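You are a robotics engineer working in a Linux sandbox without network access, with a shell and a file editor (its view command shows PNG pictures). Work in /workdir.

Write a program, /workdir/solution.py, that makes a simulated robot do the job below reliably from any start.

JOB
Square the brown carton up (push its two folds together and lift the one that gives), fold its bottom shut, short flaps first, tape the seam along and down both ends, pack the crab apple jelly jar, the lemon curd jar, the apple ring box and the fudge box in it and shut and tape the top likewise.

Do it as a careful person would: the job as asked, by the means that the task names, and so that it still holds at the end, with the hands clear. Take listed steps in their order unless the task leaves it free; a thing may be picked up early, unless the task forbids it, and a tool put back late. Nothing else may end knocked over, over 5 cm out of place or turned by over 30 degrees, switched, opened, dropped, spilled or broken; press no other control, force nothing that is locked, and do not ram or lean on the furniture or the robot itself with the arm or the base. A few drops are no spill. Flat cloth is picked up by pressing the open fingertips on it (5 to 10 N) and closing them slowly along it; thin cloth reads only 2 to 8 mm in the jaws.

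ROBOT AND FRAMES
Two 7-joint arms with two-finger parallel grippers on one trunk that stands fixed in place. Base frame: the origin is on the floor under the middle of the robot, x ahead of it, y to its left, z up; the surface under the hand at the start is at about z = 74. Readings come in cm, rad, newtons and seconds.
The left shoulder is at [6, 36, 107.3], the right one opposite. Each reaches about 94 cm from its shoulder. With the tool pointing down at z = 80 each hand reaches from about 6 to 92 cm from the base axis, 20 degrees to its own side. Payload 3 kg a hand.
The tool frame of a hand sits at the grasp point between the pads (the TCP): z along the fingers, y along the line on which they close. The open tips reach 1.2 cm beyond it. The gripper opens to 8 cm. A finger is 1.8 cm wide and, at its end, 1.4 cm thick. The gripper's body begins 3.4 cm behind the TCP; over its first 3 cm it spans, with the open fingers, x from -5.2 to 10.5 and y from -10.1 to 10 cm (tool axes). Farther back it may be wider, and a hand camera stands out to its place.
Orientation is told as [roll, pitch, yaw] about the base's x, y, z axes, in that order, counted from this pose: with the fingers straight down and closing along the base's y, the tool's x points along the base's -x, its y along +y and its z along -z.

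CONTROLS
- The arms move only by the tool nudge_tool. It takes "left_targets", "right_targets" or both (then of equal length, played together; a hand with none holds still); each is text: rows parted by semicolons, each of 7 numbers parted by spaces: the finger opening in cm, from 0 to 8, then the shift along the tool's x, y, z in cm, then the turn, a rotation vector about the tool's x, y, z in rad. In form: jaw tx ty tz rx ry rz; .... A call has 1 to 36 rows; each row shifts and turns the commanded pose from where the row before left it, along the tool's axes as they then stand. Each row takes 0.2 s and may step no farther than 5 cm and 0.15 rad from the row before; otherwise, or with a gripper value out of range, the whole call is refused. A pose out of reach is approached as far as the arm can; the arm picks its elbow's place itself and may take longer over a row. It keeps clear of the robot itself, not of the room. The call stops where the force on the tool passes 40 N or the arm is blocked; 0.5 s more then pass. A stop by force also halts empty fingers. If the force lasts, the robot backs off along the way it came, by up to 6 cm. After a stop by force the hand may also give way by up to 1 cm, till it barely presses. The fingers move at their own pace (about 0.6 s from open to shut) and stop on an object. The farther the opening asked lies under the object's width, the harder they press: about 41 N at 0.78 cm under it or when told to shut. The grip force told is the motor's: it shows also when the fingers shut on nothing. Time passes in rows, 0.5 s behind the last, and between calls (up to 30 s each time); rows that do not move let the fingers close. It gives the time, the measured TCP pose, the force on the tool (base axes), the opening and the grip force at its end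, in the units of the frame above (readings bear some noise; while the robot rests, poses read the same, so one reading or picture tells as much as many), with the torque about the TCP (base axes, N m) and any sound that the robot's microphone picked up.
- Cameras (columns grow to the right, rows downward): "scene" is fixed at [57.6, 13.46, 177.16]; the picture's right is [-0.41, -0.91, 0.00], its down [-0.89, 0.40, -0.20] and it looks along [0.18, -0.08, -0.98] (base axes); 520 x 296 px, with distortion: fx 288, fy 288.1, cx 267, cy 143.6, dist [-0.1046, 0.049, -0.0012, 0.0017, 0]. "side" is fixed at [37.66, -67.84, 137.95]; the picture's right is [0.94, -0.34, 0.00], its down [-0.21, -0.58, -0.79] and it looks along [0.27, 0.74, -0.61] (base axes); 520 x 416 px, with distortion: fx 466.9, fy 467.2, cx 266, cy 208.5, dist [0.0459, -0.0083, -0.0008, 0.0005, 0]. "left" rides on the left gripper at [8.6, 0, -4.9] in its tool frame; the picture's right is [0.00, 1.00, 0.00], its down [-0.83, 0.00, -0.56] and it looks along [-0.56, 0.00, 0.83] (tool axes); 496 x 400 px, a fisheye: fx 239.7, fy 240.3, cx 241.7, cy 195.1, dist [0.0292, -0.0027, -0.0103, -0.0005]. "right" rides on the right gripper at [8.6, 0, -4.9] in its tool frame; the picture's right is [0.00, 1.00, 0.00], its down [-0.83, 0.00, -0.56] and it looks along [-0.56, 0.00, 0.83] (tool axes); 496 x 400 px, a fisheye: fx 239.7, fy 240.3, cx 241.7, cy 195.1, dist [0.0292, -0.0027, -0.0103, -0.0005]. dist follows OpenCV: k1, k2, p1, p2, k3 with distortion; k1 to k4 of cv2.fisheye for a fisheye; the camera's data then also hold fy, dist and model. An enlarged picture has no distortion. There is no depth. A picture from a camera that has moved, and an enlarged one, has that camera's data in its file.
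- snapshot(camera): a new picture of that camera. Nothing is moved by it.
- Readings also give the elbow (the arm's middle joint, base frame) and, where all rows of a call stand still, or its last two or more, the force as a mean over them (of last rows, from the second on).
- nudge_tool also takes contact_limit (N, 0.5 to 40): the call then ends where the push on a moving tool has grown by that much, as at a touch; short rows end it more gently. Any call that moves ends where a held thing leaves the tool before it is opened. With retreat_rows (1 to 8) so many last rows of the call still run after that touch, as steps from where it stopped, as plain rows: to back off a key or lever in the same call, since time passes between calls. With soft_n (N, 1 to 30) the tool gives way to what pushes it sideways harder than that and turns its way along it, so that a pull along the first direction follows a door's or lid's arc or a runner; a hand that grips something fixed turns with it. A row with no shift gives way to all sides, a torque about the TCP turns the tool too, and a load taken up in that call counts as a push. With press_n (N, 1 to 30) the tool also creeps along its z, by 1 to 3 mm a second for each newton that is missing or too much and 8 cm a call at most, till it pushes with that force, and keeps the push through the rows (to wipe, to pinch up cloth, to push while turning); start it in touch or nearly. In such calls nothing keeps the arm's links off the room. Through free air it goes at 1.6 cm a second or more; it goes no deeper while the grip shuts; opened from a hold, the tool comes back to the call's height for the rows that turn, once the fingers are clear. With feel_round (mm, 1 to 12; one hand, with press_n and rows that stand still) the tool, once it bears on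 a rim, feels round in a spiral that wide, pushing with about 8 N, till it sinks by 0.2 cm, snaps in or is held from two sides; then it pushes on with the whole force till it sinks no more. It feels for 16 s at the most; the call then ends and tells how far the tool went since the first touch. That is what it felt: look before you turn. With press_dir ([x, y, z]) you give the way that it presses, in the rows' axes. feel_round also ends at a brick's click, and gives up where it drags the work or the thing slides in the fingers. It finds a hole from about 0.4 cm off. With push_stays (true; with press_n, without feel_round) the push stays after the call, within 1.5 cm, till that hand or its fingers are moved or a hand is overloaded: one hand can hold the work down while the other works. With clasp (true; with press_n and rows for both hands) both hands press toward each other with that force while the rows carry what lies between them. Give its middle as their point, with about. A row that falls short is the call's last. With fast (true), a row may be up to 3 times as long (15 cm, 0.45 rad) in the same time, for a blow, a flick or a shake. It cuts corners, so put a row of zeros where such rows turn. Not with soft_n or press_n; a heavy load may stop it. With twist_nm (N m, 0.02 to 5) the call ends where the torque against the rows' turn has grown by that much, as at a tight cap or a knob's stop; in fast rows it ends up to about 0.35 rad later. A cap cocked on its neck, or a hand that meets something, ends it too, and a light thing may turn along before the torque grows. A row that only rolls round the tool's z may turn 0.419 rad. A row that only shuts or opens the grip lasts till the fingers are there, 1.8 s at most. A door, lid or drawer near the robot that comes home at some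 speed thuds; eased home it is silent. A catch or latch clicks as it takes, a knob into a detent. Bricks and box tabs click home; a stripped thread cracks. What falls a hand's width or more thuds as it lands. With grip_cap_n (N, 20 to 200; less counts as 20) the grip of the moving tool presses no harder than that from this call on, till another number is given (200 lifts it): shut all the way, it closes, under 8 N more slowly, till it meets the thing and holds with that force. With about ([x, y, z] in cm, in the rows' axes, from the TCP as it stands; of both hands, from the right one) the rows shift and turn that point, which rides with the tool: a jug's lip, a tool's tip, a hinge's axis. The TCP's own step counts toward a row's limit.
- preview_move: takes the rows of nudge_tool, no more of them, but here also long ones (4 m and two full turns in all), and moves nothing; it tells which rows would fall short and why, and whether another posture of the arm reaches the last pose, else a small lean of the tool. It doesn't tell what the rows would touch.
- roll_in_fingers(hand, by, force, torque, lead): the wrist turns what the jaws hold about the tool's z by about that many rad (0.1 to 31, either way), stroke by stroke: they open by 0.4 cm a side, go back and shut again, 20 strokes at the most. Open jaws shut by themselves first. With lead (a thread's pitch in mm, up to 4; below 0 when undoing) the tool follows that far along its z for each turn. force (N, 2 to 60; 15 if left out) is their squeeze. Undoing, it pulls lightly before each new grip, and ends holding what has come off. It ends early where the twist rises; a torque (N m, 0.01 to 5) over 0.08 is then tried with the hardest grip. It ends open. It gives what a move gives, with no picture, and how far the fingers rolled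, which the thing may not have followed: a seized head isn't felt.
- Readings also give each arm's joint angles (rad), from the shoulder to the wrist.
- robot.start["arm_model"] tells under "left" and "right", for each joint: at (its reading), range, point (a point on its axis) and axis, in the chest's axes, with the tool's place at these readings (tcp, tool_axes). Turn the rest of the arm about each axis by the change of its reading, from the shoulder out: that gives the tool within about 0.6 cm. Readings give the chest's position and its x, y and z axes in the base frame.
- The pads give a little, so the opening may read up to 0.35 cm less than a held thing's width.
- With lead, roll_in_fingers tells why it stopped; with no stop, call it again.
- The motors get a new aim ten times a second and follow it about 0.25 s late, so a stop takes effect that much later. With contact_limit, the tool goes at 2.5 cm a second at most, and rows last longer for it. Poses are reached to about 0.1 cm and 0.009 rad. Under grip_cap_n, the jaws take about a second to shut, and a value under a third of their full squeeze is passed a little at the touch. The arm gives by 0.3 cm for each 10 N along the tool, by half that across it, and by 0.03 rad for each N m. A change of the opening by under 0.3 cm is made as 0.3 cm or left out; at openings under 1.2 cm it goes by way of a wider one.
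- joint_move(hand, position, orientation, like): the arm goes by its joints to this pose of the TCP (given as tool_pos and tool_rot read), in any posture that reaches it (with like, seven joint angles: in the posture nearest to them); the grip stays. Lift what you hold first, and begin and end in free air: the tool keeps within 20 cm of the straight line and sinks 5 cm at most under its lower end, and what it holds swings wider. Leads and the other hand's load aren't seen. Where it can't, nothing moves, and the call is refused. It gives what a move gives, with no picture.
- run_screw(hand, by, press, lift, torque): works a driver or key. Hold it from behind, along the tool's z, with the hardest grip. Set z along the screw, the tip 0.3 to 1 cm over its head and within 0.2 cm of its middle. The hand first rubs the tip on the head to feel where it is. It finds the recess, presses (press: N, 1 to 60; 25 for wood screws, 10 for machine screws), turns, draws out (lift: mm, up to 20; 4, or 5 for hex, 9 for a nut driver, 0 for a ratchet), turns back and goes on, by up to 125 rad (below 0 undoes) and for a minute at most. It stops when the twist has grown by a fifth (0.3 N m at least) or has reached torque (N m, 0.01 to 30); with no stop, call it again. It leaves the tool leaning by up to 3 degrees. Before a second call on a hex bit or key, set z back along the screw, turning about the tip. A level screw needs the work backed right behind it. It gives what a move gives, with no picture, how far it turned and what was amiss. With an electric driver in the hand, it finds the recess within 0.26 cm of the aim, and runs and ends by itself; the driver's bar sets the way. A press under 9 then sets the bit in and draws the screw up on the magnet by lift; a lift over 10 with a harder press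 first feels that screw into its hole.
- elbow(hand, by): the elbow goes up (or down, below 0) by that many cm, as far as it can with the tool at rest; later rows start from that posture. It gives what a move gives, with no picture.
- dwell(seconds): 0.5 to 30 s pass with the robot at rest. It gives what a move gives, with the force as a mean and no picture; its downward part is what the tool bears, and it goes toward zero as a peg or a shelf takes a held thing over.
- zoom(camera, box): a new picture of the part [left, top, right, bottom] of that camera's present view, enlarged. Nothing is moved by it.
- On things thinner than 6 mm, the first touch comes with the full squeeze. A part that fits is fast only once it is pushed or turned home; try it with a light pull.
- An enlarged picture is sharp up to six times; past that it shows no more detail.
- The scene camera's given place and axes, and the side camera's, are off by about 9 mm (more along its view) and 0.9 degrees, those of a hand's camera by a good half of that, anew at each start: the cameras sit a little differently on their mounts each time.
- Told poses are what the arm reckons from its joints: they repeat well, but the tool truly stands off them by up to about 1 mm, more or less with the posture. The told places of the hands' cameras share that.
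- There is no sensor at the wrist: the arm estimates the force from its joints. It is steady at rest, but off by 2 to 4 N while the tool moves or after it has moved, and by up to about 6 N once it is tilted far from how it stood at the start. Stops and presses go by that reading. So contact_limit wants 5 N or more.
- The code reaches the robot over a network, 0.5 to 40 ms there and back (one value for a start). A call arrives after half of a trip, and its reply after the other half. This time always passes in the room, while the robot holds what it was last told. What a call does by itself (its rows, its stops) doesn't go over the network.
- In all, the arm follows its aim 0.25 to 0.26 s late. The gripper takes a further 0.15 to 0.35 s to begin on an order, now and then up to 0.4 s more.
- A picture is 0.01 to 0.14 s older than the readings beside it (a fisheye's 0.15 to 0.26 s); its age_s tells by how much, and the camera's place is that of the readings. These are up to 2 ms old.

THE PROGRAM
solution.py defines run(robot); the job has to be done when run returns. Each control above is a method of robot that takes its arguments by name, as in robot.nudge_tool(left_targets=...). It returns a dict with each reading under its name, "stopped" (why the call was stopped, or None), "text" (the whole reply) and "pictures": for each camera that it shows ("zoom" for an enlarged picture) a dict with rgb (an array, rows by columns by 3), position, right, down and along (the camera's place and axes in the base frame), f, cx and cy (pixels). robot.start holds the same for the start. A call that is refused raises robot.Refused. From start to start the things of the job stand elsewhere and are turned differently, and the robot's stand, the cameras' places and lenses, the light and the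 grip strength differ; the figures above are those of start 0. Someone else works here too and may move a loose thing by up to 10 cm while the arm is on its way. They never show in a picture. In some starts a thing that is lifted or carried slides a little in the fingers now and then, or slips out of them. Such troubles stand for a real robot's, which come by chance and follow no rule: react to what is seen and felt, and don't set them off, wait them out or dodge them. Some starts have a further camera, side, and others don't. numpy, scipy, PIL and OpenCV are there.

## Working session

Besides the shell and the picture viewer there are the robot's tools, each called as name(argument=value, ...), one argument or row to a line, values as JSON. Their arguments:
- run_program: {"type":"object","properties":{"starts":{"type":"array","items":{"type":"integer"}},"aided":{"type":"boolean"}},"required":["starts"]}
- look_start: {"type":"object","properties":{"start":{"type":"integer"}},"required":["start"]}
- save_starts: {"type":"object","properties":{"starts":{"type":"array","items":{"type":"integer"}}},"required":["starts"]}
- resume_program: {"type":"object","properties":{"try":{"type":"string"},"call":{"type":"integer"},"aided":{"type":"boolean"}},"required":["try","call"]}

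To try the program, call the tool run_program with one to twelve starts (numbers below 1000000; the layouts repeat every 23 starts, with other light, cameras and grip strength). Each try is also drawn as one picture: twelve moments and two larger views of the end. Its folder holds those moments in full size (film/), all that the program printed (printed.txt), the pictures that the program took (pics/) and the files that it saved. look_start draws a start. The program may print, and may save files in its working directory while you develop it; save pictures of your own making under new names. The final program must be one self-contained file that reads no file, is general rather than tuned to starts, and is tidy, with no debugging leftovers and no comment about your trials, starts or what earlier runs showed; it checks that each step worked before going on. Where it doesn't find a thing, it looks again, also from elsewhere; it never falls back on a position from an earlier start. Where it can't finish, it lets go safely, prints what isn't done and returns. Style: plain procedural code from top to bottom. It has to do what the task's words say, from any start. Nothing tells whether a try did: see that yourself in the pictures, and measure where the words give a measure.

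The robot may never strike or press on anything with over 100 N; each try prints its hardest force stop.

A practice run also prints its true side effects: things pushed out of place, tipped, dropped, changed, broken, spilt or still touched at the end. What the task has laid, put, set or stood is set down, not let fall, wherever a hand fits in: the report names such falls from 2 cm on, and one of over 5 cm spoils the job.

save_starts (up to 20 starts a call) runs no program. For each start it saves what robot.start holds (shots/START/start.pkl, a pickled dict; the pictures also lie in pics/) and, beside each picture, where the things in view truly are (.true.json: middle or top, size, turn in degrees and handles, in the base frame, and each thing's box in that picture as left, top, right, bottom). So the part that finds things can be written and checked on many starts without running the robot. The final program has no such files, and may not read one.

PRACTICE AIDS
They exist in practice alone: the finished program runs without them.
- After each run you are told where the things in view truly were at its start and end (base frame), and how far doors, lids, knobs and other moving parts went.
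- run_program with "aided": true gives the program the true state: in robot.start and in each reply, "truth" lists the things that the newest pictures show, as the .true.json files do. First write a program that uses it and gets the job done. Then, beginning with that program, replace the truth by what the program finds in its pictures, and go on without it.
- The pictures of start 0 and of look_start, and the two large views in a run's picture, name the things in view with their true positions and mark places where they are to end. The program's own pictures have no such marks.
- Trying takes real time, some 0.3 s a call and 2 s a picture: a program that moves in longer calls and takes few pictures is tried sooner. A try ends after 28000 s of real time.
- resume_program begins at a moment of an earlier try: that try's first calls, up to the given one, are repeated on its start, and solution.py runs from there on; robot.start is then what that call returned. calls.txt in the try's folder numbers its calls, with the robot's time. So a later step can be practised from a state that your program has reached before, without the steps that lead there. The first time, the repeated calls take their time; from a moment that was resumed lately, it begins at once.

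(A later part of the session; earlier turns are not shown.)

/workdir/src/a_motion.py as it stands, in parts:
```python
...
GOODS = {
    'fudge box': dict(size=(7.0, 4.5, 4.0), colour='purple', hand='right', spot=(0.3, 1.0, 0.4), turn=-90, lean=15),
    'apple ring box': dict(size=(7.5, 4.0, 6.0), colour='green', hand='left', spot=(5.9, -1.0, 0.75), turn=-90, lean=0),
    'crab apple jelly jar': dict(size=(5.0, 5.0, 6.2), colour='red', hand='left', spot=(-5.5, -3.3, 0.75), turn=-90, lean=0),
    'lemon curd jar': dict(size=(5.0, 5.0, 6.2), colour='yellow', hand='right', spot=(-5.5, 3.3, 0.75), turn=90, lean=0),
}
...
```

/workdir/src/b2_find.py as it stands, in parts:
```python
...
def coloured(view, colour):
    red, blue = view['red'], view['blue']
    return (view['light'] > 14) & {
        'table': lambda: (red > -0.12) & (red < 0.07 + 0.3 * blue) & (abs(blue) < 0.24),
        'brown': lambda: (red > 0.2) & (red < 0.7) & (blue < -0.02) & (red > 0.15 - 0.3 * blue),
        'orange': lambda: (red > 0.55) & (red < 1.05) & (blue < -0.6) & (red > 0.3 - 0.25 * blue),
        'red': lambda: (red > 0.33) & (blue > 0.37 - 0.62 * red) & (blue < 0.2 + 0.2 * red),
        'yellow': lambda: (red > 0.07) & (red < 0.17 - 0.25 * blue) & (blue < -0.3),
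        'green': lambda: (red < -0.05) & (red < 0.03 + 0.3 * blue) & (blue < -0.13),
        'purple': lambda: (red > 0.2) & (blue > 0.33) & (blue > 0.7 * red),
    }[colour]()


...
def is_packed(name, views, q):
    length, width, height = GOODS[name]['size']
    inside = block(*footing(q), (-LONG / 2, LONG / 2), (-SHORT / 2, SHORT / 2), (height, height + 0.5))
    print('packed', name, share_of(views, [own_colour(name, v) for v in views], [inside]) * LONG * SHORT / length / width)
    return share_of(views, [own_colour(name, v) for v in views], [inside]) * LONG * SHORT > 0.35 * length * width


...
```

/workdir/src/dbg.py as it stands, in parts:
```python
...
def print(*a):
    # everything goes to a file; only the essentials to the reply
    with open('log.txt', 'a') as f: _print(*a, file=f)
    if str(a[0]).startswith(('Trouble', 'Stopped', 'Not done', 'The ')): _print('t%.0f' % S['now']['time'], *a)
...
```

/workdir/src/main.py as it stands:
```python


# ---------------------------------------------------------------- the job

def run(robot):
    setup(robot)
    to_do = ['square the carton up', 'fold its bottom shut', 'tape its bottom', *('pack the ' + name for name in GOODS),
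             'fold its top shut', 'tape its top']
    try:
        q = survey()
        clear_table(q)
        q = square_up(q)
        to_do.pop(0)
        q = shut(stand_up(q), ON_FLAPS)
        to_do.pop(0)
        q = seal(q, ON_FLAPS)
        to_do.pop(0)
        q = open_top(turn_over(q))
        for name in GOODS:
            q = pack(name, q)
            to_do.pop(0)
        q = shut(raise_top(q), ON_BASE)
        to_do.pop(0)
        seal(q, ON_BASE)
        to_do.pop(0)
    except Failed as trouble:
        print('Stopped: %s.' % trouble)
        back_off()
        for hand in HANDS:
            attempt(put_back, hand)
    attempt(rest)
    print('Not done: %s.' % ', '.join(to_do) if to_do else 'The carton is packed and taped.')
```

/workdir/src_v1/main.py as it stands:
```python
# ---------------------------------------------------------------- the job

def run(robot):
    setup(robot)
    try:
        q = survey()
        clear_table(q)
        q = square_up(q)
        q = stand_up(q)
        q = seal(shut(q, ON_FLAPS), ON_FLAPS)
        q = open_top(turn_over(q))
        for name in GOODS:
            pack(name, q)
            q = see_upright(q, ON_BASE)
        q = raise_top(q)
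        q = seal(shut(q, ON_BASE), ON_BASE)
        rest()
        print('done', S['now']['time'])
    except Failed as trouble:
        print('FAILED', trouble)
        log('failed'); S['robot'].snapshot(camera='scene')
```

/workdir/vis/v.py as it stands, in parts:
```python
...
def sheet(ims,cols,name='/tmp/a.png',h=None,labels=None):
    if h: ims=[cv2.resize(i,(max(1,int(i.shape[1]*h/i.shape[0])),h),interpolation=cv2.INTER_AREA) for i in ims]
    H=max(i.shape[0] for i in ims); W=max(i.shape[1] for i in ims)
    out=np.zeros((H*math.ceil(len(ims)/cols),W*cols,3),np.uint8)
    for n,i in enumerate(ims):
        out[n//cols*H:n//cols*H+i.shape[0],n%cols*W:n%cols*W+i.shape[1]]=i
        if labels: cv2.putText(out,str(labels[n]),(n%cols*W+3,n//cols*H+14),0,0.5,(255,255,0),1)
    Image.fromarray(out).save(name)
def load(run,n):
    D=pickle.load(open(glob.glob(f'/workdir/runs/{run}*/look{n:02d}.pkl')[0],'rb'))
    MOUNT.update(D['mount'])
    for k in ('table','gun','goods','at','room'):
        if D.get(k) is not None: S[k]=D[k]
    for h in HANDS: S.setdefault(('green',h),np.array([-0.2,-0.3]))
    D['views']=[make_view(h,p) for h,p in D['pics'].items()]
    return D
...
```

```bash
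cd /workdir/vis; cat > t16.py <<'E'
from v import *
q=load('060',23)['true']; ims=[]
for n in (22,25,28,31):
    D=load('060',n); print(n,[ (name[:4],is_packed(name,D['views'],q)) for name in ()])
    for name in GOODS: is_packed(name,D['views'],q)
    v=D['views'][0]; ims.append(np.uint8(255*(np.clip(v['rgb'][:,150:650],0,255)/255.)**0.65))
sheet(ims,4)
E
python3 t16.py
```

```text
22 []
packed fudge box 1.019709270301985
packed apple ring box 0.0
packed crab apple jelly jar 0.27940222754828703
packed lemon curd jar 0.0
25 []
packed fudge box 1.030241935483871
packed apple ring box 0.9569654813755445
packed crab apple jelly jar 0.3299795099462136
packed lemon curd jar 0.01801844104840775
28 []
packed fudge box 1.0161501120238985
packed apple ring box 0.9317542073426364
packed crab apple jelly jar 0.47900663031111457
packed lemon curd jar 0.025705206167366317
31 []
packed fudge box 0.9786316687197955
packed apple ring box 0.9995945507622446
packed crab apple jelly jar 0.6958411419913075
packed lemon curd jar 0.5647115116232705
```

View /tmp/a.png

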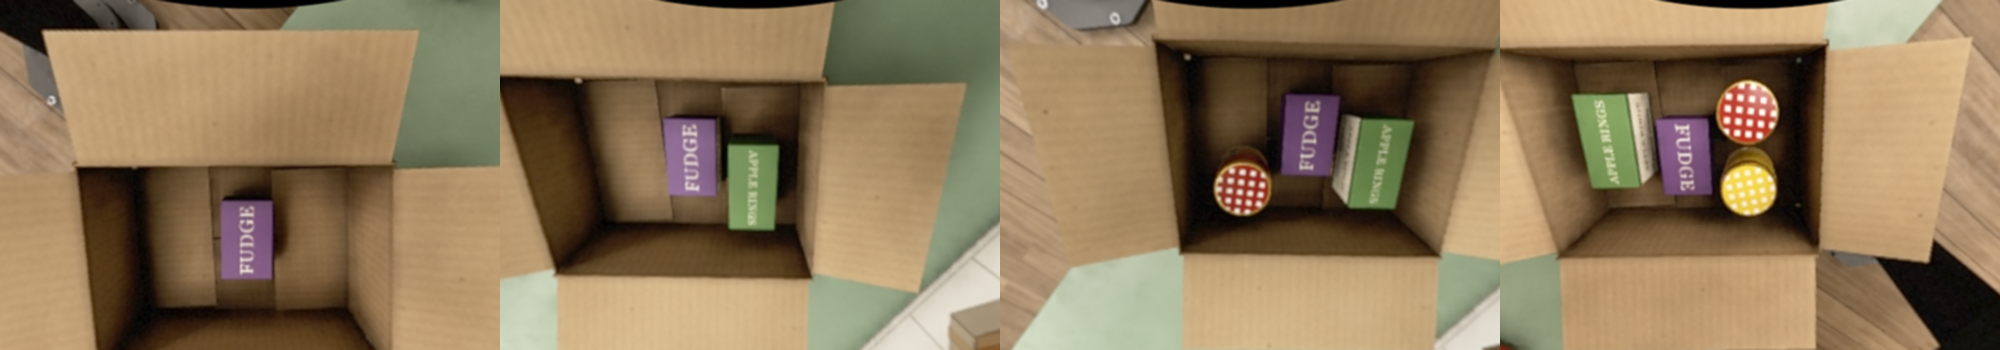

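```bash
cd /workdir && python3 - <<'E'
p='src/b2_find.py'; s=open(p).read()
s=s.replace("'red': lambda: (red > 0.33) & (blue","'red': lambda: (red > 0.33) & (red * view['light'] > 32) & (blue")
s=s.replace("> 0.35 * length * width","> 0.22 * length * width")
open(p,'w').write(s)
E
cd vis; python3 t16.py | grep crab; python3 reg.py 065_start101:r1,4c 065_start104:r1 065_start103:r1,10,21,r25; cd ..; src/mk.sh main.py; python3 vis/dry.py 68.5 | tail -3
```

```text
packed crab apple jelly jar 0.025630903707881007
packed crab apple jelly jar 0.036574746008708275
packed crab apple jelly jar 0.41795676566361967
packed crab apple jelly jar 0.604904501774393
065_start101 r1 tape [0.3, 0.0, 0.7]  | fudg [-0.0, -0.1, 0.0] 0.76/0.02 | appl [0.1, 0.1, -0.2] 0.92/0.04 | crab [0.1, 0.1, 0.0] 0.47/0.01 | lemo [-0.1, -0.1, 0.0] 0.66/0.03
065_start101 4c crab [0.3, -0.3, 0.0] 0.72/0.00
065_start104 r1 tape [0.2, -0.1, 0.8]  | fudg [0.0, -0.1, 0.6] 0.54/0.08 | appl [0.2, 0.1, -1.0] 0.82/0.01 | crab [0.2, 0.2, 0.0] 0.38/0.02 | lemo [0.0, -0.1, 0.0] 0.77/0.02
065_start103 r1 tape [0.2, -0.1, 0.6]  | fudg [-0.1, -0.1, 3.8] 0.46/0.04 | appl [0.1, -0.0, -0.6] 0.69/0.03 | crab [0.0, -0.0, 0.0] 0.38/0.00 | lemo [-0.2, -0.1, 0.0] 0.62/0.01
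065_start103 10 crab [-0.1, 0.1, 0.0] 0.60/0.00
065_start103 21 tape [0.1, -0.3, 1.1] 
065_start103 r25 tape [0.0, 0.0, 0.2]  | fudg [0.0, -0.3, 1.0] 0.49/0.07 | appl [0.2, 0.5, 2.5] 0.39/0.02 | crab [-0.1, 0.1, 0.0] 0.48/0.09 | lemo [0.1, -0.2, 0.0] 0.62/0.01
Traceback (most recent call last):
  File "/workdir/vis/dry.py", line 83, in <module>
    q=seal(shut(q,ON_FLAPS),ON_FLAPS); F.brief(); F.held=0.3
  File "sol", line 1336, in seal
  File "sol", line 724, in is_taped
ValueError: max() iterable argument is empty
```

```bash
cd /workdir && grep -n "tape_cover" vis/dry.py; sed -i 's/^tape_cover=.*/is_taped=lambda *a: True/; s/def tape_cover(.*/def is_taped(*a): return True/' vis/dry.py; python3 vis/dry.py 68.5 | tail -3
```

```text
71:def tape_cover(*a): return np.ones(2)
 fold_long err 0.0 reach 69.7 (0.57, 'r2') (3.8, 'l2-4') (1.36, 'dark', 'dark')
 lay_strip err 0.0 reach 69.7 (0.17, 'l5') (4.4, 'l2-1') (6.73, 'f1', 'bump')
786.5000000000312
```

run_program(
  starts=[105,106,107,108,109,110,111,112],
  aided=true,
)

```text
start 105: the program ran to its end; ended at 827 s after 357 calls; force stops 0; side effects: none; picture: runs/066_start105/film.png
truly, at the start (base frame, cm): crab apple jelly jar middle [83.2, 37.4, 77.1], turned 87.0 degrees; brown carton inside top [68.8, 17.5, 81.8], turned -90.0 degrees; lemon curd jar middle [64.6, -24.9, 77.1], turned 71.0 degrees; apple ring box middle [65.7, 35.6, 77.0], turned -43.0 degrees; fudge box middle [79.5, -18.8, 76.0], turned 10.0 degrees; brown carton left bottom flap middle [64.8, 20.5, 74.8], turned to 0.0 degrees (shut 90.0, open 0.0); brown carton front bottom flap middle [64.4, 17.5, 74.2], turned to 0.0 degrees (shut 90.0, open 0.0); brown carton left wall middle [73.0, 20.5, 74.8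], turned to 2.0 degrees (shut 90.0, open 0.0); brown carton right bottom flap middle [64.8, -0.5, 74.4], turned to -0.0 degrees (shut 90.0, open 0.0); brown carton right wall middle [73.0, -0.6, 74.4], turned to 2.0 degrees (shut 90.0, open 0.0); brown carton back bottom flap middle [64.4, 2.5, 75.1], turned to 0.0 degrees (shut 90.0, open 0.0); brown carton back wall middle [73.0, 2.5, 75.1], turned to 178.0 degrees (shut 90.0, open 0.0); brown carton right top flap middle [81.2, -0.5, 74.4], turned to -0.0 degrees (shut 90.0, open 0.0); red tape gun middle [72.9, 48.8, 76.9], turned 0.0 degrees; brown carton back top flap middle [81.6, 2.5, 75.1], turned to 0.0 degrees (shut 90.0, open 0.0); brown carton left top flap middle [81.3, 20.5, 74.8], turned to 0.0 degrees (shut 90.0, open 0.0)
truly, at the end (base frame, cm): brown carton middle [63.5, 5.8, 86.4], turned -144.0 degrees; crab apple jelly jar middle [76.0, 35.1, 77.1], turned 86.0 degrees; brown carton inside top [68.0, -0.4, 90.6], turned -144.0 degrees; lemon curd jar middle [64.9, -49.9, 77.1], turned 49.0 degrees; apple ring box middle [64.1, 70.1, 77.0], turned 0.0 degrees; fudge box middle [78.8, -49.9, 76.0], turned 0.0 degrees; brown carton right bottom flap middle [62.2, -4.8, 90.8], turned to 89.8 degrees (shut 90.0, open 0.0); brown carton right wall middle [59.1, -6.9, 86.4], turned to 87.4 degrees (shut 90.0, open 0.0); brown carton front bottom flap middle [65.7, 2.7, 91.2], turned to 90.1 degrees (shut 90.0, open 0.0); brown carton back bottom flap middle [69.7, -3.9, 91.2], turned to 90.1 degrees (shut 90.0, open 0.0); brown carton back wall middle [71.9, -7.0, 86.4], turned to 92.6 degrees (shut 90.0, open 0.0); brown carton left bottom flap middle [73.2, 3.5, 90.8], turned to 89.8 degrees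 (shut 90.0, open 0.0); brown carton right top flap middle [59.0, -6.9, 78.2], turned to -0.0 degrees (shut 90.0, open 0.0); brown carton left wall middle [76.4, 5.6, 86.4], turned to 87.4 degrees (shut 90.0, open 0.0); red tape gun middle [71.5, 45.0, 76.9], turned 10.0 degrees; brown carton front top flap middle [63.5, 5.8, 77.8], turned to 0.9 degrees (shut 90.0, open 0.0)
truly, parts that move: brown carton left bottom flap turns from 90 (shut) to 0 (open) degrees: 0 at the start, 0 to 114.2 on the way, 89.8 at the end; brown carton front bottom flap turns from 90 (shut) to 0 (open) degrees: 0 at the start, -1.5 to 90.3 on the way, 90.1 at the end; brown carton left wall turns from 90 (shut) to 0 (open) degrees: 2 at the start, 2 to 135 on the way, 87.4 at the end; brown carton right bottom flap turns from 90 (shut) to 0 (open) degrees: -0 at the start, -0 to 117.8 on the way, 89.8 at the end; brown carton right wall turns from 90 (shut) to 0 (open) degrees: 2 at the start, 2 to 135 on the way, 87.4 at the end; brown carton back bottom flap turns from 90 (shut) to 0 (open) degrees: 0 at the start, -1.5 to 90.3 on the way, 90.1 at the end; brown carton back wall turns from 90 (shut) to 0 (open) degrees: 178 at the start, 45 to 178 on the way, 92.6 at the end; brown carton right top flap turns from 90 (shut) to 0 (open) degrees: -0 at the start, -0 to -0 on the way, -0 at the end
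t49 Trouble: the apple ring box is not between the fingers
t655 Trouble: a move did not finish: stopped in row 9 (left hand): the held thing left the tool; the commanded pose is now the measured one
t818 Stopped: the tape does not run along the seam and down both ends.
t827 Not done: tape its bottom, pack the fudge box, pack the apple ring box, pack the crab apple jelly jar, pack the lemon curd jar, fold its top shut, tape its top.

start 106: the program ran to its end; ended at 731 s after 327 calls; force stops 0; side effects: none; picture: runs/066_start106/film.png
truly, at the start (base frame, cm): brown carton middle [68.2, 9.7, 74.2], turned -92.0 degrees; crab apple jelly jar middle [61.6, 25.5, 77.1], turned -126.0 degrees; brown carton inside top [64.0, 9.8, 81.8], turned -92.0 degrees; lemon curd jar middle [62.1, -27.3, 77.1], turned 160.0 degrees; apple ring box middle [74.7, 27.7, 77.0], turned 25.0 degrees; fudge box middle [73.3, -29.7, 76.0], turned 82.0 degrees; red tape gun middle [75.4, 42.8, 76.9], turned -12.0 degrees; brown carton left bottom flap middle [60.1, 13.0, 74.8], turned to 0.0 degrees (shut 90.0, open 0.0); brown carton left wall middle [68.3, 12.7, 74.8], turned to 2.0 degrees (shut 90.0, open 0.0); brown carton front bottom flap middle [59.6, 10.0, 74.2], turned to 0.0 degrees (shut 90.0, open 0.0); brown carton left top flap middle [76.5, 12.4, 74.8], turned to 0.0 degrees (shut 90.0, open 0.0); brown carton right bottom flap middle [59.3, -8.0, 74.4], turned to -0.0 degrees (shut 90.0, open 0.0); brown carton right wall middle [67.5, -8.3, 74.4], turned to 2.0 degrees (shut 90.0, open 0.0); brown carton back bottom flap middle [59.0, -5.0, 75.1], turned to 0.0 degrees (shut 90.0, open 0.0); brown carton front top flap middle [76.8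, 9.4, 74.2], turned to 0.0 degrees (shut 90.0, open 0.0); brown carton back wall middle [67.6, -5.3, 75.1], turned to 178.0 degrees (shut 90.0, open 0.0)
truly, at the end (base frame, cm): brown carton middle [73.1, -6.6, 79.0], turned -141.0 degrees; crab apple jelly jar middle [68.8, 62.9, 77.1], turned -96.0 degrees; brown carton inside top [68.3, -0.6, 74.8], turned -141.0 degrees; lemon curd jar middle [75.8, -50.0, 77.1], turned 137.0 degrees; apple ring box middle [57.7, 62.9, 77.0], turned 0.0 degrees; fudge box middle [76.8, -61.0, 76.0], turned 0.0 degrees; brown carton right top flap middle [57.1, -10.0, 84.6], turned to -71.5 degrees (shut 90.0, open 0.0); brown carton back top flap middle [60.6, 7.8, 84.9], turned to -73.6 degrees (shut 90.0, open 0.0); brown carton front top flap middle [75.4, -9.3, 85.1], turned to -70.2 degrees (shut 90.0, open 0.0); brown carton right wall middle [59.8, -7.6, 79.0], turned to 87.5 degrees (shut 90.0, open 0.0); brown carton back wall middle [63.0, 4.9, 79.0], turned to 92.5 degrees (shut 90.0, open 0.0); brown carton left top flap middle [79.0, 8.4, 84.7], turned to -70.7 degrees (shut 90.0, open 0.0); red tape gun middle [75.3, 42.8, 76.9], turned -12.0 degrees; brown carton right bottom flap middle [62.6, -5.0, 74.6], turned to 89.7 degrees (shut 90.0, open 0.0); brown carton left wall middle [76.3, 5.9, 79.0], turned to 87.5 degrees (shut 90.0, open 0.0); brown carton back bottom flap middle [65.4, 2.0, 74.2], turned to 89.9 degrees (shut 90.0, open 0.0)
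truly, parts that move: brown carton left bottom flap turns from 90 (shut) to 0 (open) degrees: 0 at the start, 0 to 114 on the way, 89.7 at the end; brown carton left wall turns from 90 (shut) to 0 (open) degrees: 2 at the start, 2 to 135 on the way, 87.5 at the end; brown carton front bottom flap turns from 90 (shut) to 0 (open) degrees: 0 at the start, -0.7 to 90.3 on the way, 89.9 at the end; brown carton left top flap turns from 90 (shut) to 0 (open) degrees: 0 at the start, -123.7 to 0 on the way, -70.7 at the end; brown carton right bottom flap turns from 90 (shut) to 0 (open) degrees: -0 at the start, -0 to 117.4 on the way, 89.7 at the end; brown carton right wall turns from 90 (shut) to 0 (open) degrees: 2 at the start, 2 to 135 on the way, 87.5 at the end; brown carton back bottom flap turns from 90 (shut) to 0 (open) degrees: 0 at the start, -4.4 to 90.3 on the way, 89.9 at the end; brown carton front top flap turns from 90 (shut) to 0 (open) degrees: 0 at the start, -122.6 to 9 on the way, -70.2 at the end
t606 Trouble: a move did not finish: right hand out of reach, approached as far as the arm can: row 13 (row 13: the arm is stretched; short by 0.8 cm and 0.0 rad)
t611 The right hand is not clear: a move did not finish: right hand out of reach, approached as far as the arm can: row 1 (row 1: the arm is stretched; short by 0.7 cm and 0.0 rad)
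t632 Trouble: a move did not finish: right hand out of reach, approached as far as the arm can: row 13 (row 13: the arm is stretched; short by 0.7 cm and 0.0 rad)
t636 The right hand is not clear: a move did not finish: right hand out of reach, approached as far as the arm can: row 1 (row 1: the arm is stretched; short by 0.7 cm and 0.0 rad)
t657 Trouble: a move did not finish: right hand out of reach, approached as far as the arm can: row 13 (row 13: the arm is stretched; short by 0.8 cm and 0.0 rad)
t661 The right hand is not clear: a move did not finish: right hand out of reach, approached as far as the arm can: row 1 (row 1: the arm is stretched; short by 0.7 cm and 0.0 rad)
t682 Trouble: a move did not finish: right hand out of reach, approached as far as the arm can: row 13 (row 13: the arm is stretched; short by 1.0 cm and 0.0 rad)
t686 The right hand is not clear: a move did not finish: right hand out of reach, approached as far as the arm can: row 1 (row 1: the arm is stretched; short by 0.7 cm and 0.0 rad)
t706 Trouble: a move did not finish: right hand out of reach, approached as far as the arm can: row 13 (row 13: the arm is stretched; short by 1.0 cm and 0.0 rad)
t710 The right hand is not clear: a move did not finish: right hand out of reach, approached as far as the arm can: row 2 (row 2: the arm is stretched; short by 1.3 cm and 0.0 rad)
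t721 Stopped: the fudge box does not get into the carton.
t731 Not done: pack the fudge box, pack the apple ring box, pack the crab apple jelly jar, pack the lemon curd jar, fold its top shut, tape its top.

start 107: the program ran to its end; ended at 873 s after 414 calls; force stops 0; side effects: none; picture: runs/066_start107/film.png
truly, at the start (base frame, cm): brown carton middle [67.4, 5.2, 74.2], turned -89.0 degrees; crab apple jelly jar middle [67.2, 23.6, 77.1], turned 135.0 degrees; brown carton inside top [63.2, 5.1, 81.8], turned -89.0 degrees; lemon curd jar middle [65.3, -22.9, 77.1], turned 74.0 degrees; apple ring box middle [80.9, 26.4, 77.0], turned 2.0 degrees; fudge box middle [68.0, -36.1, 76.0], turned -109.0 degrees; brown carton back bottom flap middle [59.1, -10.0, 75.1], turned to 0.0 degrees (shut 90.0, open 0.0); brown carton right wall middle [67.8, -12.8, 74.4], turned to 2.0 degrees (shut 90.0, open 0.0); brown carton back wall middle [67.7, -9.8, 75.1], turned to 178.0 degrees (shut 90.0, open 0.0); red tape gun middle [71.1, 41.5, 76.9], turned -9.0 degrees; brown carton left bottom flap middle [59.1, 8.0, 74.8], turned to 0.0 degrees (shut 90.0, open 0.0); brown carton front bottom flap middle [58.8, 5.0, 74.2], turned to 0.0 degrees (shut 90.0, open 0.0); brown carton right top flap middle [76.0, -12.7, 74.4], turned to -0.0 degrees (shut 90.0, open 0.0); brown carton left wall middle [67.4, 8.2, 74.8], turned to 2.0 degrees (shut 90.0, open 0.0); brown carton back top flap middle [76.3, -9.6, 75.1], turned to 0.0 degrees (shut 90.0, open 0.0); brown carton left top flap middle [75.6, 8.4, 74.8], turned to 0.0 degrees (shut 90.0, open 0.0)
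truly, at the end (base frame, cm): brown carton middle [73.3, -6.2, 79.0], turned -140.0 degrees; crab apple jelly jar middle [66.5, -6.7, 77.8], turned 113.0 degrees; brown carton inside top [68.4, -0.3, 74.8], turned -140.0 degrees; lemon curd jar middle [62.0, -1.6, 77.8], turned 177.0 degrees; apple ring box middle [73.5, 2.5, 77.7], turned -49.0 degrees; fudge box middle [67.7, 0.8, 76.4], turned 131.0 degrees; brown carton right top flap middle [59.4, -8.1, 87.1], turned to -12.8 degrees (shut 90.0, open 0.0); brown carton back top flap middle [62.4, 5.7, 87.5], turned to -11.4 degrees (shut 90.0, open 0.0); brown carton front top flap middle [73.6, -6.6, 87.6], turned to -7.7 degrees (shut 90.0, open 0.0); brown carton right wall middle [60.0, -7.5, 79.0], turned to 87.5 degrees (shut 90.0, open 0.0); red tape gun middle [71.2, 41.3, 76.9], turned -8.0 degrees; brown carton left top flap middle [76.7, 6.8, 87.2], turned to -10.4 degrees (shut 90.0, open 0.0); brown carton back wall middle [62.9, 5.1, 79.0], turned to 92.5 degrees (shut 90.0, open 0.0); brown carton right bottom flap middle [62.8, -4.9, 74.5], turned to 89.7 degrees (shut 90.0, open 0.0); brown carton left wall middle [76.2, 6.4, 79.0], turned to 87.5 degrees (shut 90.0, open 0.0); brown carton back bottom flap middle [65.4, 2.2, 74.2], turned to 90.1 degrees (shut 90.0, open 0.0)
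truly, parts that move: brown carton back bottom flap turns from 90 (shut) to 0 (open) degrees: 0 at the start, -1.5 to 90.3 on the way, 90.1 at the end; brown carton right wall turns from 90 (shut) to 0 (open) degrees: 2 at the start, 2 to 135 on the way, 87.5 at the end; brown carton back wall turns from 90 (shut) to 0 (open) degrees: 178 at the start, 45 to 178 on the way, 92.5 at the end; brown carton left bottom flap turns from 90 (shut) to 0 (open) degrees: 0 at the start, 0 to 114.3 on the way, 89.8 at the end; brown carton front bottom flap turns from 90 (shut) to 0 (open) degrees: 0 at the start, -1.2 to 90.4 on the way, 90.1 at the end; brown carton right top flap turns from 90 (shut) to 0 (open) degrees: -0 at the start, -125.1 to 11.5 on the way, -12.8 at the end; brown carton left wall turns from 90 (shut) to 0 (open) degrees: 2 at the start, 2 to 135 on the way, 87.5 at the end; brown carton back top flap turns from 90 (shut) to 0 (open) degrees: 0 at the start, -127 to 13 on the way, -11.4 at the end
t623 Trouble: a move did not finish: stopped in row 7 (left hand): the held thing left the tool; the commanded pose is now the measured one
t780 Trouble: a move did not finish: left hand out of reach, approached as far as the arm can: row 15 (row 15: joint 3, 7 at its end (1 is at the shoulder); short by 0.6 cm and 0.087 rad)
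t795 Trouble: a move did not finish: left hand out of reach, approached as far as the arm can: row 15 (row 15: joint 3, 7 at its end (1 is at the shoulder); short by 0.6 cm and 0.087 rad)
t810 Trouble: a move did not finish: left hand out of reach, approached as far as the arm can: row 15 (row 15: joint 3, 7 at its end (1 is at the shoulder); short by 0.6 cm and 0.087 rad)
t824 Trouble: a move did not finish: left hand out of reach, approached as far as the arm can: row 15 (row 15: joint 3, 7 at its end (1 is at the shoulder); short by 0.6 cm and 0.087 rad)
t839 Trouble: a move did not finish: left hand out of reach, approached as far as the arm can: row 15 (row 15: joint 3, 7 at its end (1 is at the shoulder); short by 0.6 cm and 0.087 rad)
t854 Trouble: a move did not finish: left hand out of reach, approached as far as the arm can: row 15 (row 15: joint 3, 7 at its end (1 is at the shoulder); short by 0.6 cm and 0.087 rad)
t864 Stopped: the flaps do not stay folded.
t873 Not done: fold its top shut, tape its top.

start 108: the program ran to its end; ended at 886 s after 410 calls; force stops 0; side effects: none; picture: runs/066_start108/film.png
truly, at the start (base frame, cm): brown carton middle [72.8, 17.4, 74.2], turned -109.0 degrees; crab apple jelly jar middle [57.6, 35.3, 77.1], turned -92.0 degrees; brown carton inside top [68.8, 18.7, 81.8], turned -109.0 degrees; lemon curd jar middle [61.9, -27.1, 77.1], turned 164.0 degrees; apple ring box middle [81.4, 39.6, 77.0], turned 0.0 degrees; fudge box middle [65.3, -13.3, 76.0], turned 13.0 degrees; brown carton left bottom flap middle [66.0, 22.9, 74.8], turned to 0.0 degrees (shut 90.0, open 0.0); brown carton front bottom flap middle [64.6, 20.2, 74.2], turned to 0.0 degrees (shut 90.0, open 0.0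); brown carton back bottom flap middle [59.7, 6.0, 75.1], turned to 0.0 degrees (shut 90.0, open 0.0); brown carton left wall middle [73.8, 20.2, 74.8], turned to 2.0 degrees (shut 90.0, open 0.0); brown carton back wall middle [67.9, 3.2, 75.1], turned to 178.0 degrees (shut 90.0, open 0.0)
truly, at the end (base frame, cm): brown carton middle [72.7, -7.1, 79.0], turned -142.0 degrees; crab apple jelly jar middle [65.6, -6.9, 77.8], turned -123.0 degrees; brown carton inside top [67.9, -1.1, 74.8], turned -142.0 degrees; lemon curd jar middle [61.4, -2.0, 77.8], turned -83.0 degrees; apple ring box middle [72.9, 1.7, 77.7], turned -52.0 degrees; fudge box middle [67.6, -0.2, 76.4], turned -51.0 degrees; brown carton right top flap middle [58.6, -8.5, 87.1], turned to -13.3 degrees (shut 90.0, open 0.0); brown carton back top flap middle [62.2, 5.0, 87.6], turned to -10.0 degrees (shut 90.0, open 0.0); brown carton front top flap middle [73.1, -7.6, 87.6], turned to -9.0 degrees (shut 90.0, open 0.0); brown carton right wall middle [59.3, -7.9, 79.0], turned to 87.5 degrees (shut 90.0, open 0.0); brown carton left top flap middle [76.5, 5.7, 87.2], turned to -8.8 degrees (shut 90.0, open 0.0); brown carton back wall middle [62.7, 4.5, 79.0], turned to 92.5 degrees (shut 90.0, open 0.0); brown carton right bottom flap middle [62.2, -5.5, 74.5], turned to 89.7 degrees (shut 90.0, open 0.0); brown carton left wall middle [76.0, 5.3, 79.0], turned to 87.5 degrees (shut 90.0, open 0.0); brown carton back bottom flap middle [65.0, 1.5, 74.2], turned to 90.0 degrees (shut 90.0, open 0.0); brown carton front bottom flap middle [70.3, -4.1, 74.2], turned to 90.0 degrees (shut 90.0, open 0.0)
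truly, parts that move: brown carton left bottom flap turns from 90 (shut) to 0 (open) degrees: 0 at the start, 0 to 112.5 on the way, 89.7 at the end; brown carton front bottom flap turns from 90 (shut) to 0 (open) degrees: 0 at the start, -1.4 to 90.3 on the way, 90 at the end; brown carton back bottom flap turns from 90 (shut) to 0 (open) degrees: 0 at the start, -1.8 to 90.3 on the way, 90 at the end; brown carton left wall turns from 90 (shut) to 0 (open) degrees: 2 at the start, 2 to 135 on the way, 87.5 at the end; brown carton back wall turns from 90 (shut) to 0 (open) degrees: 178 at the start, 45 to 178 on the way, 92.5 at the end; brown carton left top flap turns from 90 (shut) to 0 (open) degrees: 0 at the start, -123.6 to 15 on the way, -8.8 at the end; brown carton front top flap turns from 90 (shut) to 0 (open) degrees: 0 at the start, -122.4 to 14.2 on the way, -9 at the end; brown carton right bottom flap turns from 90 (shut) to 0 (open) degrees: -0 at the start, -0 to 116.8 on the way, 89.7 at the end
t631 Trouble: a hand met something on its way
t795 Trouble: a move did not finish: left hand out of reach, approached as far as the arm can: row 15 (row 15: joint 3, 7 at its end (1 is at the shoulder); short by 0.9 cm and 0.105 rad)
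t809 Trouble: a move did not finish: left hand out of reach, approached as far as the arm can: row 15 (row 15: joint 3, 7 at its end (1 is at the shoulder); short by 0.9 cm and 0.105 rad)
t824 Trouble: a move did not finish: left hand out of reach, approached as far as the arm can: row 15 (row 15: joint 3, 7 at its end (1 is at the shoulder); short by 1.0 cm and 0.122 rad)
t839 Trouble: a move did not finish: left hand out of reach, approached as far as the arm can: row 15 (row 15: joint 3, 7 at its end (1 is at the shoulder); short by 1.0 cm and 0.122 rad)
t853 Trouble: a move did not finish: left hand out of reach, approached as far as the arm can: row 15 (row 15: joint 3, 7 at its end (1 is at the shoulder); short by 0.9 cm and 0.105 rad)
t868 Trouble: a move did not finish: left hand out of reach, approached as far as the arm can: row 15 (row 15: joint 3, 7 at its end (1 is at the shoulder); short by 0.9 cm and 0.105 rad)
t878 Stopped: the flaps do not stay folded.
t886 Not done: fold its top shut, tape its top.

start 109: the program ran to its end; ended at 732 s after 328 calls; force stops 0; side effects: none; picture: runs/066_start109/film.png
truly, at the start (base frame, cm): brown carton middle [73.6, -3.1, 74.2], turned -78.0 degrees; crab apple jelly jar middle [84.1, 19.4, 77.1], turned 17.0 degrees; brown carton inside top [69.5, -4.0, 81.8], turned -78.0 degrees; lemon curd jar middle [74.6, -34.7, 77.1], turned -68.0 degrees; apple ring box middle [74.2, 24.0, 77.0], turned 2.0 degrees; fudge box middle [91.4, -31.1, 76.0], turned -41.0 degrees; brown carton back bottom flap middle [68.4, -19.6, 75.1], turned to 0.0 degrees (shut 90.0, open 0.0); brown carton left wall middle [73.0, -0.2, 74.8], turned to 2.0 degrees (shut 90.0, open 0.0); brown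 carton left bottom flap middle [64.9, -2.0, 74.8], turned to 0.0 degrees (shut 90.0, open 0.0); brown carton right bottom flap middle [69.4, -22.5, 74.4], turned to -0.0 degrees (shut 90.0, open 0.0); red tape gun middle [80.0, 37.3, 76.9], turned -3.0 degrees; brown carton left top flap middle [81.0, 1.6, 74.8], turned to 0.0 degrees (shut 90.0, open 0.0); brown carton front bottom flap middle [65.2, -5.0, 74.2], turned to 0.0 degrees (shut 90.0, open 0.0); brown carton front top flap middle [82.0, -1.3, 74.2], turned to 0.0 degrees (shut 90.0, open 0.0); brown carton back wall middle [76.8, -17.8, 75.1], turned to 178.0 degrees (shut 90.0, open 0.0); brown carton right wall middle [77.5, -20.7, 74.4], turned to 2.0 degrees (shut 90.0, open 0.0)
truly, at the end (base frame, cm): brown carton middle [72.9, -6.1, 79.0], turned -139.0 degrees; crab apple jelly jar middle [63.1, 55.9, 77.1], turned 28.0 degrees; brown carton inside top [67.9, -0.3, 74.8], turned -139.0 degrees; lemon curd jar middle [66.0, -49.9, 77.1], turned -80.0 degrees; apple ring box middle [73.9, 56.0, 77.0], turned 0.0 degrees; fudge box middle [76.0, -60.9, 76.0], turned 0.0 degrees; brown carton right top flap middle [57.0, -9.9, 84.7], turned to -71.1 degrees (shut 90.0, open 0.0); brown carton back top flap middle [60.1, 7.9, 84.9], turned to -73.2 degrees (shut 90.0, open 0.0); brown carton right wall middle [59.6, -7.5, 79.0], turned to 87.5 degrees (shut 90.0, open 0.0); brown carton front top flap middle [75.3, -8.8, 85.0], turned to -71.2 degrees (shut 90.0, open 0.0); brown carton back wall middle [62.4, 5.1, 79.0], turned to 92.5 degrees (shut 90.0, open 0.0); brown carton left top flap middle [78.4, 9.0, 84.6], turned to -71.7 degrees (shut 90.0, open 0.0); red tape gun middle [80.0,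 37.4, 76.9], turned -1.0 degrees; brown carton right bottom flap middle [62.4, -4.9, 74.6], turned to 89.8 degrees (shut 90.0, open 0.0); brown carton left wall middle [75.8, 6.5, 79.0], turned to 87.5 degrees (shut 90.0, open 0.0); brown carton back bottom flap middle [64.9, 2.2, 74.2], turned to 90.1 degrees (shut 90.0, open 0.0)
truly, parts that move: brown carton back bottom flap turns from 90 (shut) to 0 (open) degrees: 0 at the start, -1.5 to 90.3 on the way, 90.1 at the end; brown carton left wall turns from 90 (shut) to 0 (open) degrees: 2 at the start, 2 to 135 on the way, 87.5 at the end; brown carton left bottom flap turns from 90 (shut) to 0 (open) degrees: 0 at the start, 0 to 115.9 on the way, 89.8 at the end; brown carton right bottom flap turns from 90 (shut) to 0 (open) degrees: -0 at the start, -0 to 116.2 on the way, 89.8 at the end; brown carton left top flap turns from 90 (shut) to 0 (open) degrees: 0 at the start, -125.5 to 0 on the way, -71.7 at the end; brown carton front bottom flap turns from 90 (shut) to 0 (open) degrees: 0 at the start, -4.1 to 90.3 on the way, 90.1 at the end; brown carton front top flap turns from 90 (shut) to 0 (open) degrees: 0 at the start, -124.2 to 6.6 on the way, -71.2 at the end; brown carton back wall turns from 90 (shut) to 0 (open) degrees: 178 at the start, 45 to 178 on the way, 92.5 at the end
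t611 Trouble: a move did not finish: right hand out of reach, approached as far as the arm can: row 14 (row 14: the arm is stretched; short by 2.4 cm and 0.0 rad)
t615 The right hand is not clear: a move did not finish: right hand out of reach, approached as far as the arm can: row 1 (row 1: the arm is stretched; short by 0.7 cm and 0.0 rad)
t634 Trouble: a move did not finish: right hand out of reach, approached as far as the arm can: row 14 (row 14: the arm is stretched; short by 2.4 cm and 0.0 rad)
t639 The right hand is not clear: a move did not finish: right hand out of reach, approached as far as the arm can: row 1 (row 1: the arm is stretched; short by 0.6 cm and 0.0 rad)
t659 Trouble: a move did not finish: right hand out of reach, approached as far as the arm can: row 14 (row 14: the arm is stretched; short by 2.4 cm and 0.0 rad)
t663 The right hand is not clear: a move did not finish: right hand out of reach, approached as far as the arm can: row 1 (row 1: the arm is stretched; short by 0.7 cm and 0.0 rad)
t684 Trouble: a move did not finish: right hand out of reach, approached as far as the arm can: row 14 (row 14: the arm is stretched; short by 2.4 cm and 0.0 rad)
t688 The right hand is not clear: a move did not finish: right hand out of reach, approached as far as the arm can: row 1 (row 1: the arm is stretched; short by 0.7 cm and 0.0 rad)
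t709 Trouble: a move did not finish: right hand out of reach, approached as far as the arm can: row 14 (row 14: the arm is stretched; short by 2.1 cm and 0.0 rad)
t713 The right hand is not clear: a move did not finish: right hand out of reach, approached as far as the arm can: row 2 (row 2: the arm is stretched; short by 1.3 cm and 0.0 rad)
t724 Stopped: the fudge box does not get into the carton.
t732 Not done: pack the fudge box, pack the apple ring box, pack the crab apple jelly jar, pack the lemon curd jar, fold its top shut, tape its top.

start 110: the program ran to its end; ended at 1084 s after 461 calls; force stops 0; side effects: none; picture: runs/066_start110/film.png
truly, at the start (base frame, cm): brown carton middle [73.7, 0.3, 74.2], turned -86.0 degrees; crab apple jelly jar middle [63.0, 21.3, 77.1], turned -60.0 degrees; brown carton inside top [69.5, 0.0, 81.8], turned -86.0 degrees; lemon curd jar middle [59.1, -30.0, 77.1], turned 22.0 degrees; apple ring box middle [74.6, 18.6, 77.0], turned 43.0 degrees; fudge box middle [71.5, -30.1, 76.0], turned 120.0 degrees; red tape gun middle [77.8, 38.0, 76.9], turned -15.0 degrees; brown carton left bottom flap middle [65.3, 2.8, 74.8], turned to 0.0 degrees (shut 90.0, open 0.0); brown carton left wall middle [73.5, 3.3, 74.8], turned to 2.0 degrees (shut 90.0, open 0.0); brown carton front bottom flap middle [65.1, -0.2, 74.2], turned to 0.0 degrees (shut 90.0, open 0.0); brown carton left top flap middle [81.7, 3.9, 74.8], turned to 0.0 degrees (shut 90.0, open 0.0)
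truly, at the end (base frame, cm): brown carton middle [72.9, -6.6, 79.0], turned -140.0 degrees; crab apple jelly jar middle [58.2, 56.0, 77.1], turned -26.0 degrees; brown carton inside top [67.9, -0.7, 74.8], turned -140.0 degrees; lemon curd jar middle [66.0, -51.0, 77.1], turned 6.0 degrees; apple ring box middle [73.9, 57.1, 77.0], turned 0.0 degrees; fudge box middle [79.0, -49.9, 76.0], turned -180.0 degrees; brown carton right top flap middle [56.9, -10.3, 84.7], turned to -71.1 degrees (shut 90.0, open 0.0); brown carton back top flap middle [60.1, 7.5, 85.0], turned to -71.4 degrees (shut 90.0, open 0.0); brown carton right wall middle [59.5, -7.8, 79.0], turned to 87.5 degrees (shut 90.0, open 0.0); brown carton front top flap middle [75.2, -9.3, 85.0], turned to -72.3 degrees (shut 90.0, open 0.0); brown carton back wall middle [62.5, 4.7, 79.0], turned to 92.5 degrees (shut 90.0, open 0.0); brown carton left top flap middle [78.5, 8.5, 84.6], turned to -71.6 degrees (shut 90.0, open 0.0); red tape gun middle [78.1, 38.5, 76.9], turned -9.0 degrees; brown carton right bottom flap middle [62.4, -5.3, 74.6], turned to 89.7 degrees (shut 90.0, open 0.0); brown carton left wall middle [75.8, 6.0, 79.0], turned to 87.5 degrees (shut 90.0, open 0.0); brown carton back bottom flap middle [65.0, 1.8, 74.2], turned to 89.9 degrees (shut 90.0, open 0.0)
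truly, parts that move: brown carton left bottom flap turns from 90 (shut) to 0 (open) degrees: 0 at the start, 0 to 114 on the way, 89.7 at the end; brown carton left wall turns from 90 (shut) to 0 (open) degrees: 2 at the start, 2 to 135 on the way, 87.5 at the end; brown carton front bottom flap turns from 90 (shut) to 0 (open) degrees: 0 at the start, -2.6 to 90.3 on the way, 89.9 at the end; brown carton left top flap turns from 90 (shut) to 0 (open) degrees: 0 at the start, -125.3 to 0 on the way, -71.6 at the end; brown carton right bottom flap turns from 90 (shut) to 0 (open) degrees: -0 at the start, -0 to 116.2 on the way, 89.7 at the end; brown carton back bottom flap turns from 90 (shut) to 0 (open) degrees: 0 at the start, -1.4 to 90.3 on the way, 89.9 at the end; brown carton back wall turns from 90 (shut) to 0 (open) degrees: 178 at the start, 45 to 178 on the way, 92.5 at the end; brown carton right top flap turns from 90 (shut) to 0 (open) degrees: -0 at the start, -124.3 to -0 on the way, -71.1 at the end
t970 Trouble: a move did not finish: right hand out of reach, approached as far as the arm can: row 12 (row 12: the arm is stretched; short by 3.4 cm and 0.0 rad)
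t974 The right hand is not clear: a move did not finish: right hand out of reach, approached as far as the arm can: row 1 (row 1: the arm is stretched; short by 0.7 cm and 0.0 rad)
t994 Trouble: a move did not finish: right hand out of reach, approached as far as the arm can: row 12 (row 12: the arm is stretched; short by 3.3 cm and 0.0 rad)
t999 The right hand is not clear: a move did not finish: right hand out of reach, approached as far as the arm can: row 1 (row 1: the arm is stretched; short by 0.6 cm and 0.0 rad)
t1017 Trouble: a move did not finish: right hand out of reach, approached as far as the arm can: row 12 (row 12: the arm is stretched; short by 3.1 cm and 0.0 rad)
t1020 The right hand is not clear: a move did not finish: right hand out of reach, approached as far as the arm can: row 1 (row 1: the arm is stretched; short by 0.7 cm and 0.0 rad)
t1038 Trouble: a move did not finish: right hand out of reach, approached as far as the arm can: row 12 (row 12: the arm is stretched; short by 3.5 cm and 0.0 rad)
t1042 The right hand is not clear: a move did not finish: right hand out of reach, approached as far as the arm can: row 1 (row 1: the arm is stretched; short by 0.7 cm and 0.0 rad)
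t1060 Trouble: a move did not finish: right hand out of reach, approached as far as the arm can: row 12 (row 12: the arm is stretched; short by 2.4 cm and 0.0 rad)
t1064 The right hand is not clear: a move did not finish: right hand out of reach, approached as far as the arm can: row 2 (row 2: the arm is stretched; short by 1.3 cm and 0.0 rad)
t1074 Stopped: the fudge box does not get into the carton.
t1084 Not done: pack the fudge box, pack the apple ring box, pack the crab apple jelly jar, pack the lemon curd jar, fold its top shut, tape its top.

start 111: the program ran to its end; ended at 858 s after 391 calls; force stops 0; side effects: none; picture: runs/066_start111/film.png
truly, at the start (base frame, cm): brown carton middle [73.0, 7.5, 74.2], turned -90.0 degrees; crab apple jelly jar middle [56.5, 19.7, 77.1], turned 68.0 degrees; brown carton inside top [68.8, 7.5, 81.8], turned -90.0 degrees; lemon curd jar middle [60.6, -26.9, 77.1], turned -67.0 degrees; apple ring box middle [79.4, 26.6, 77.0], turned -119.0 degrees; fudge box middle [72.1, -30.3, 76.0], turned -144.0 degrees; brown carton right bottom flap middle [64.8, -10.5, 74.4], turned to -0.0 degrees (shut 90.0, open 0.0); red tape gun middle [72.9, 38.8, 76.9], turned 0.0 degrees; brown carton back bottom flap middle [64.4, -7.5, 75.1], turned to 0.0 degrees (shut 90.0, open 0.0); brown carton left bottom flap middle [64.8, 10.5, 74.8], turned to 0.0 degrees (shut 90.0, open 0.0); brown carton right wall middle [73.0, -10.6, 74.4], turned to 2.0 degrees (shut 90.0, open 0.0); brown carton back wall middle [73.0, -7.5, 75.1], turned to 178.0 degrees (shut 90.0, open 0.0); brown carton front bottom flap middle [64.4, 7.5, 74.2], turned to 0.0 degrees (shut 90.0, open 0.0); brown carton left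 wall middle [73.0, 10.5, 74.8], turned to 2.0 degrees (shut 90.0, open 0.0); brown carton back top flap middle [81.6, -7.5, 75.1], turned to 0.0 degrees (shut 90.0, open 0.0); brown carton left top flap middle [81.2, 10.5, 74.8], turned to 0.0 degrees (shut 90.0, open 0.0)
truly, at the end (base frame, cm): brown carton middle [72.8, -6.7, 79.0], turned -141.0 degrees; crab apple jelly jar middle [65.6, -6.5, 77.8], turned 53.0 degrees; brown carton inside top [68.0, -0.7, 74.8], turned -141.0 degrees; lemon curd jar middle [61.4, -1.5, 77.8], turned 47.0 degrees; apple ring box middle [72.9, 2.3, 77.7], turned 128.0 degrees; fudge box middle [67.6, 0.1, 76.4], turned 128.0 degrees; brown carton right top flap middle [58.8, -8.1, 87.2], turned to -11.8 degrees (shut 90.0, open 0.0); brown carton back top flap middle [62.3, 5.5, 87.6], turned to -10.6 degrees (shut 90.0, open 0.0); brown carton front top flap middle [73.2, -7.2, 87.6], turned to -10.2 degrees (shut 90.0, open 0.0); brown carton right wall middle [59.4, -7.5, 79.0], turned to 87.5 degrees (shut 90.0, open 0.0); red tape gun middle [72.8, 38.9, 76.9], turned 0.0 degrees; brown carton left top flap middle [76.6, 6.2, 87.2], turned to -9.4 degrees (shut 90.0, open 0.0); brown carton back wall middle [62.7, 4.9, 79.0], turned to 92.5 degrees (shut 90.0, open 0.0); brown carton right bottom flap middle [62.3, -5.1, 74.6], turned to 89.7 degrees (shut 90.0, open 0.0); brown carton left wall middle [76.1, 5.8, 79.0], turned to 87.5 degrees (shut 90.0, open 0.0); brown carton back bottom flap middle [65.1, 1.9, 74.2], turned to 89.9 degrees (shut 90.0, open 0.0)
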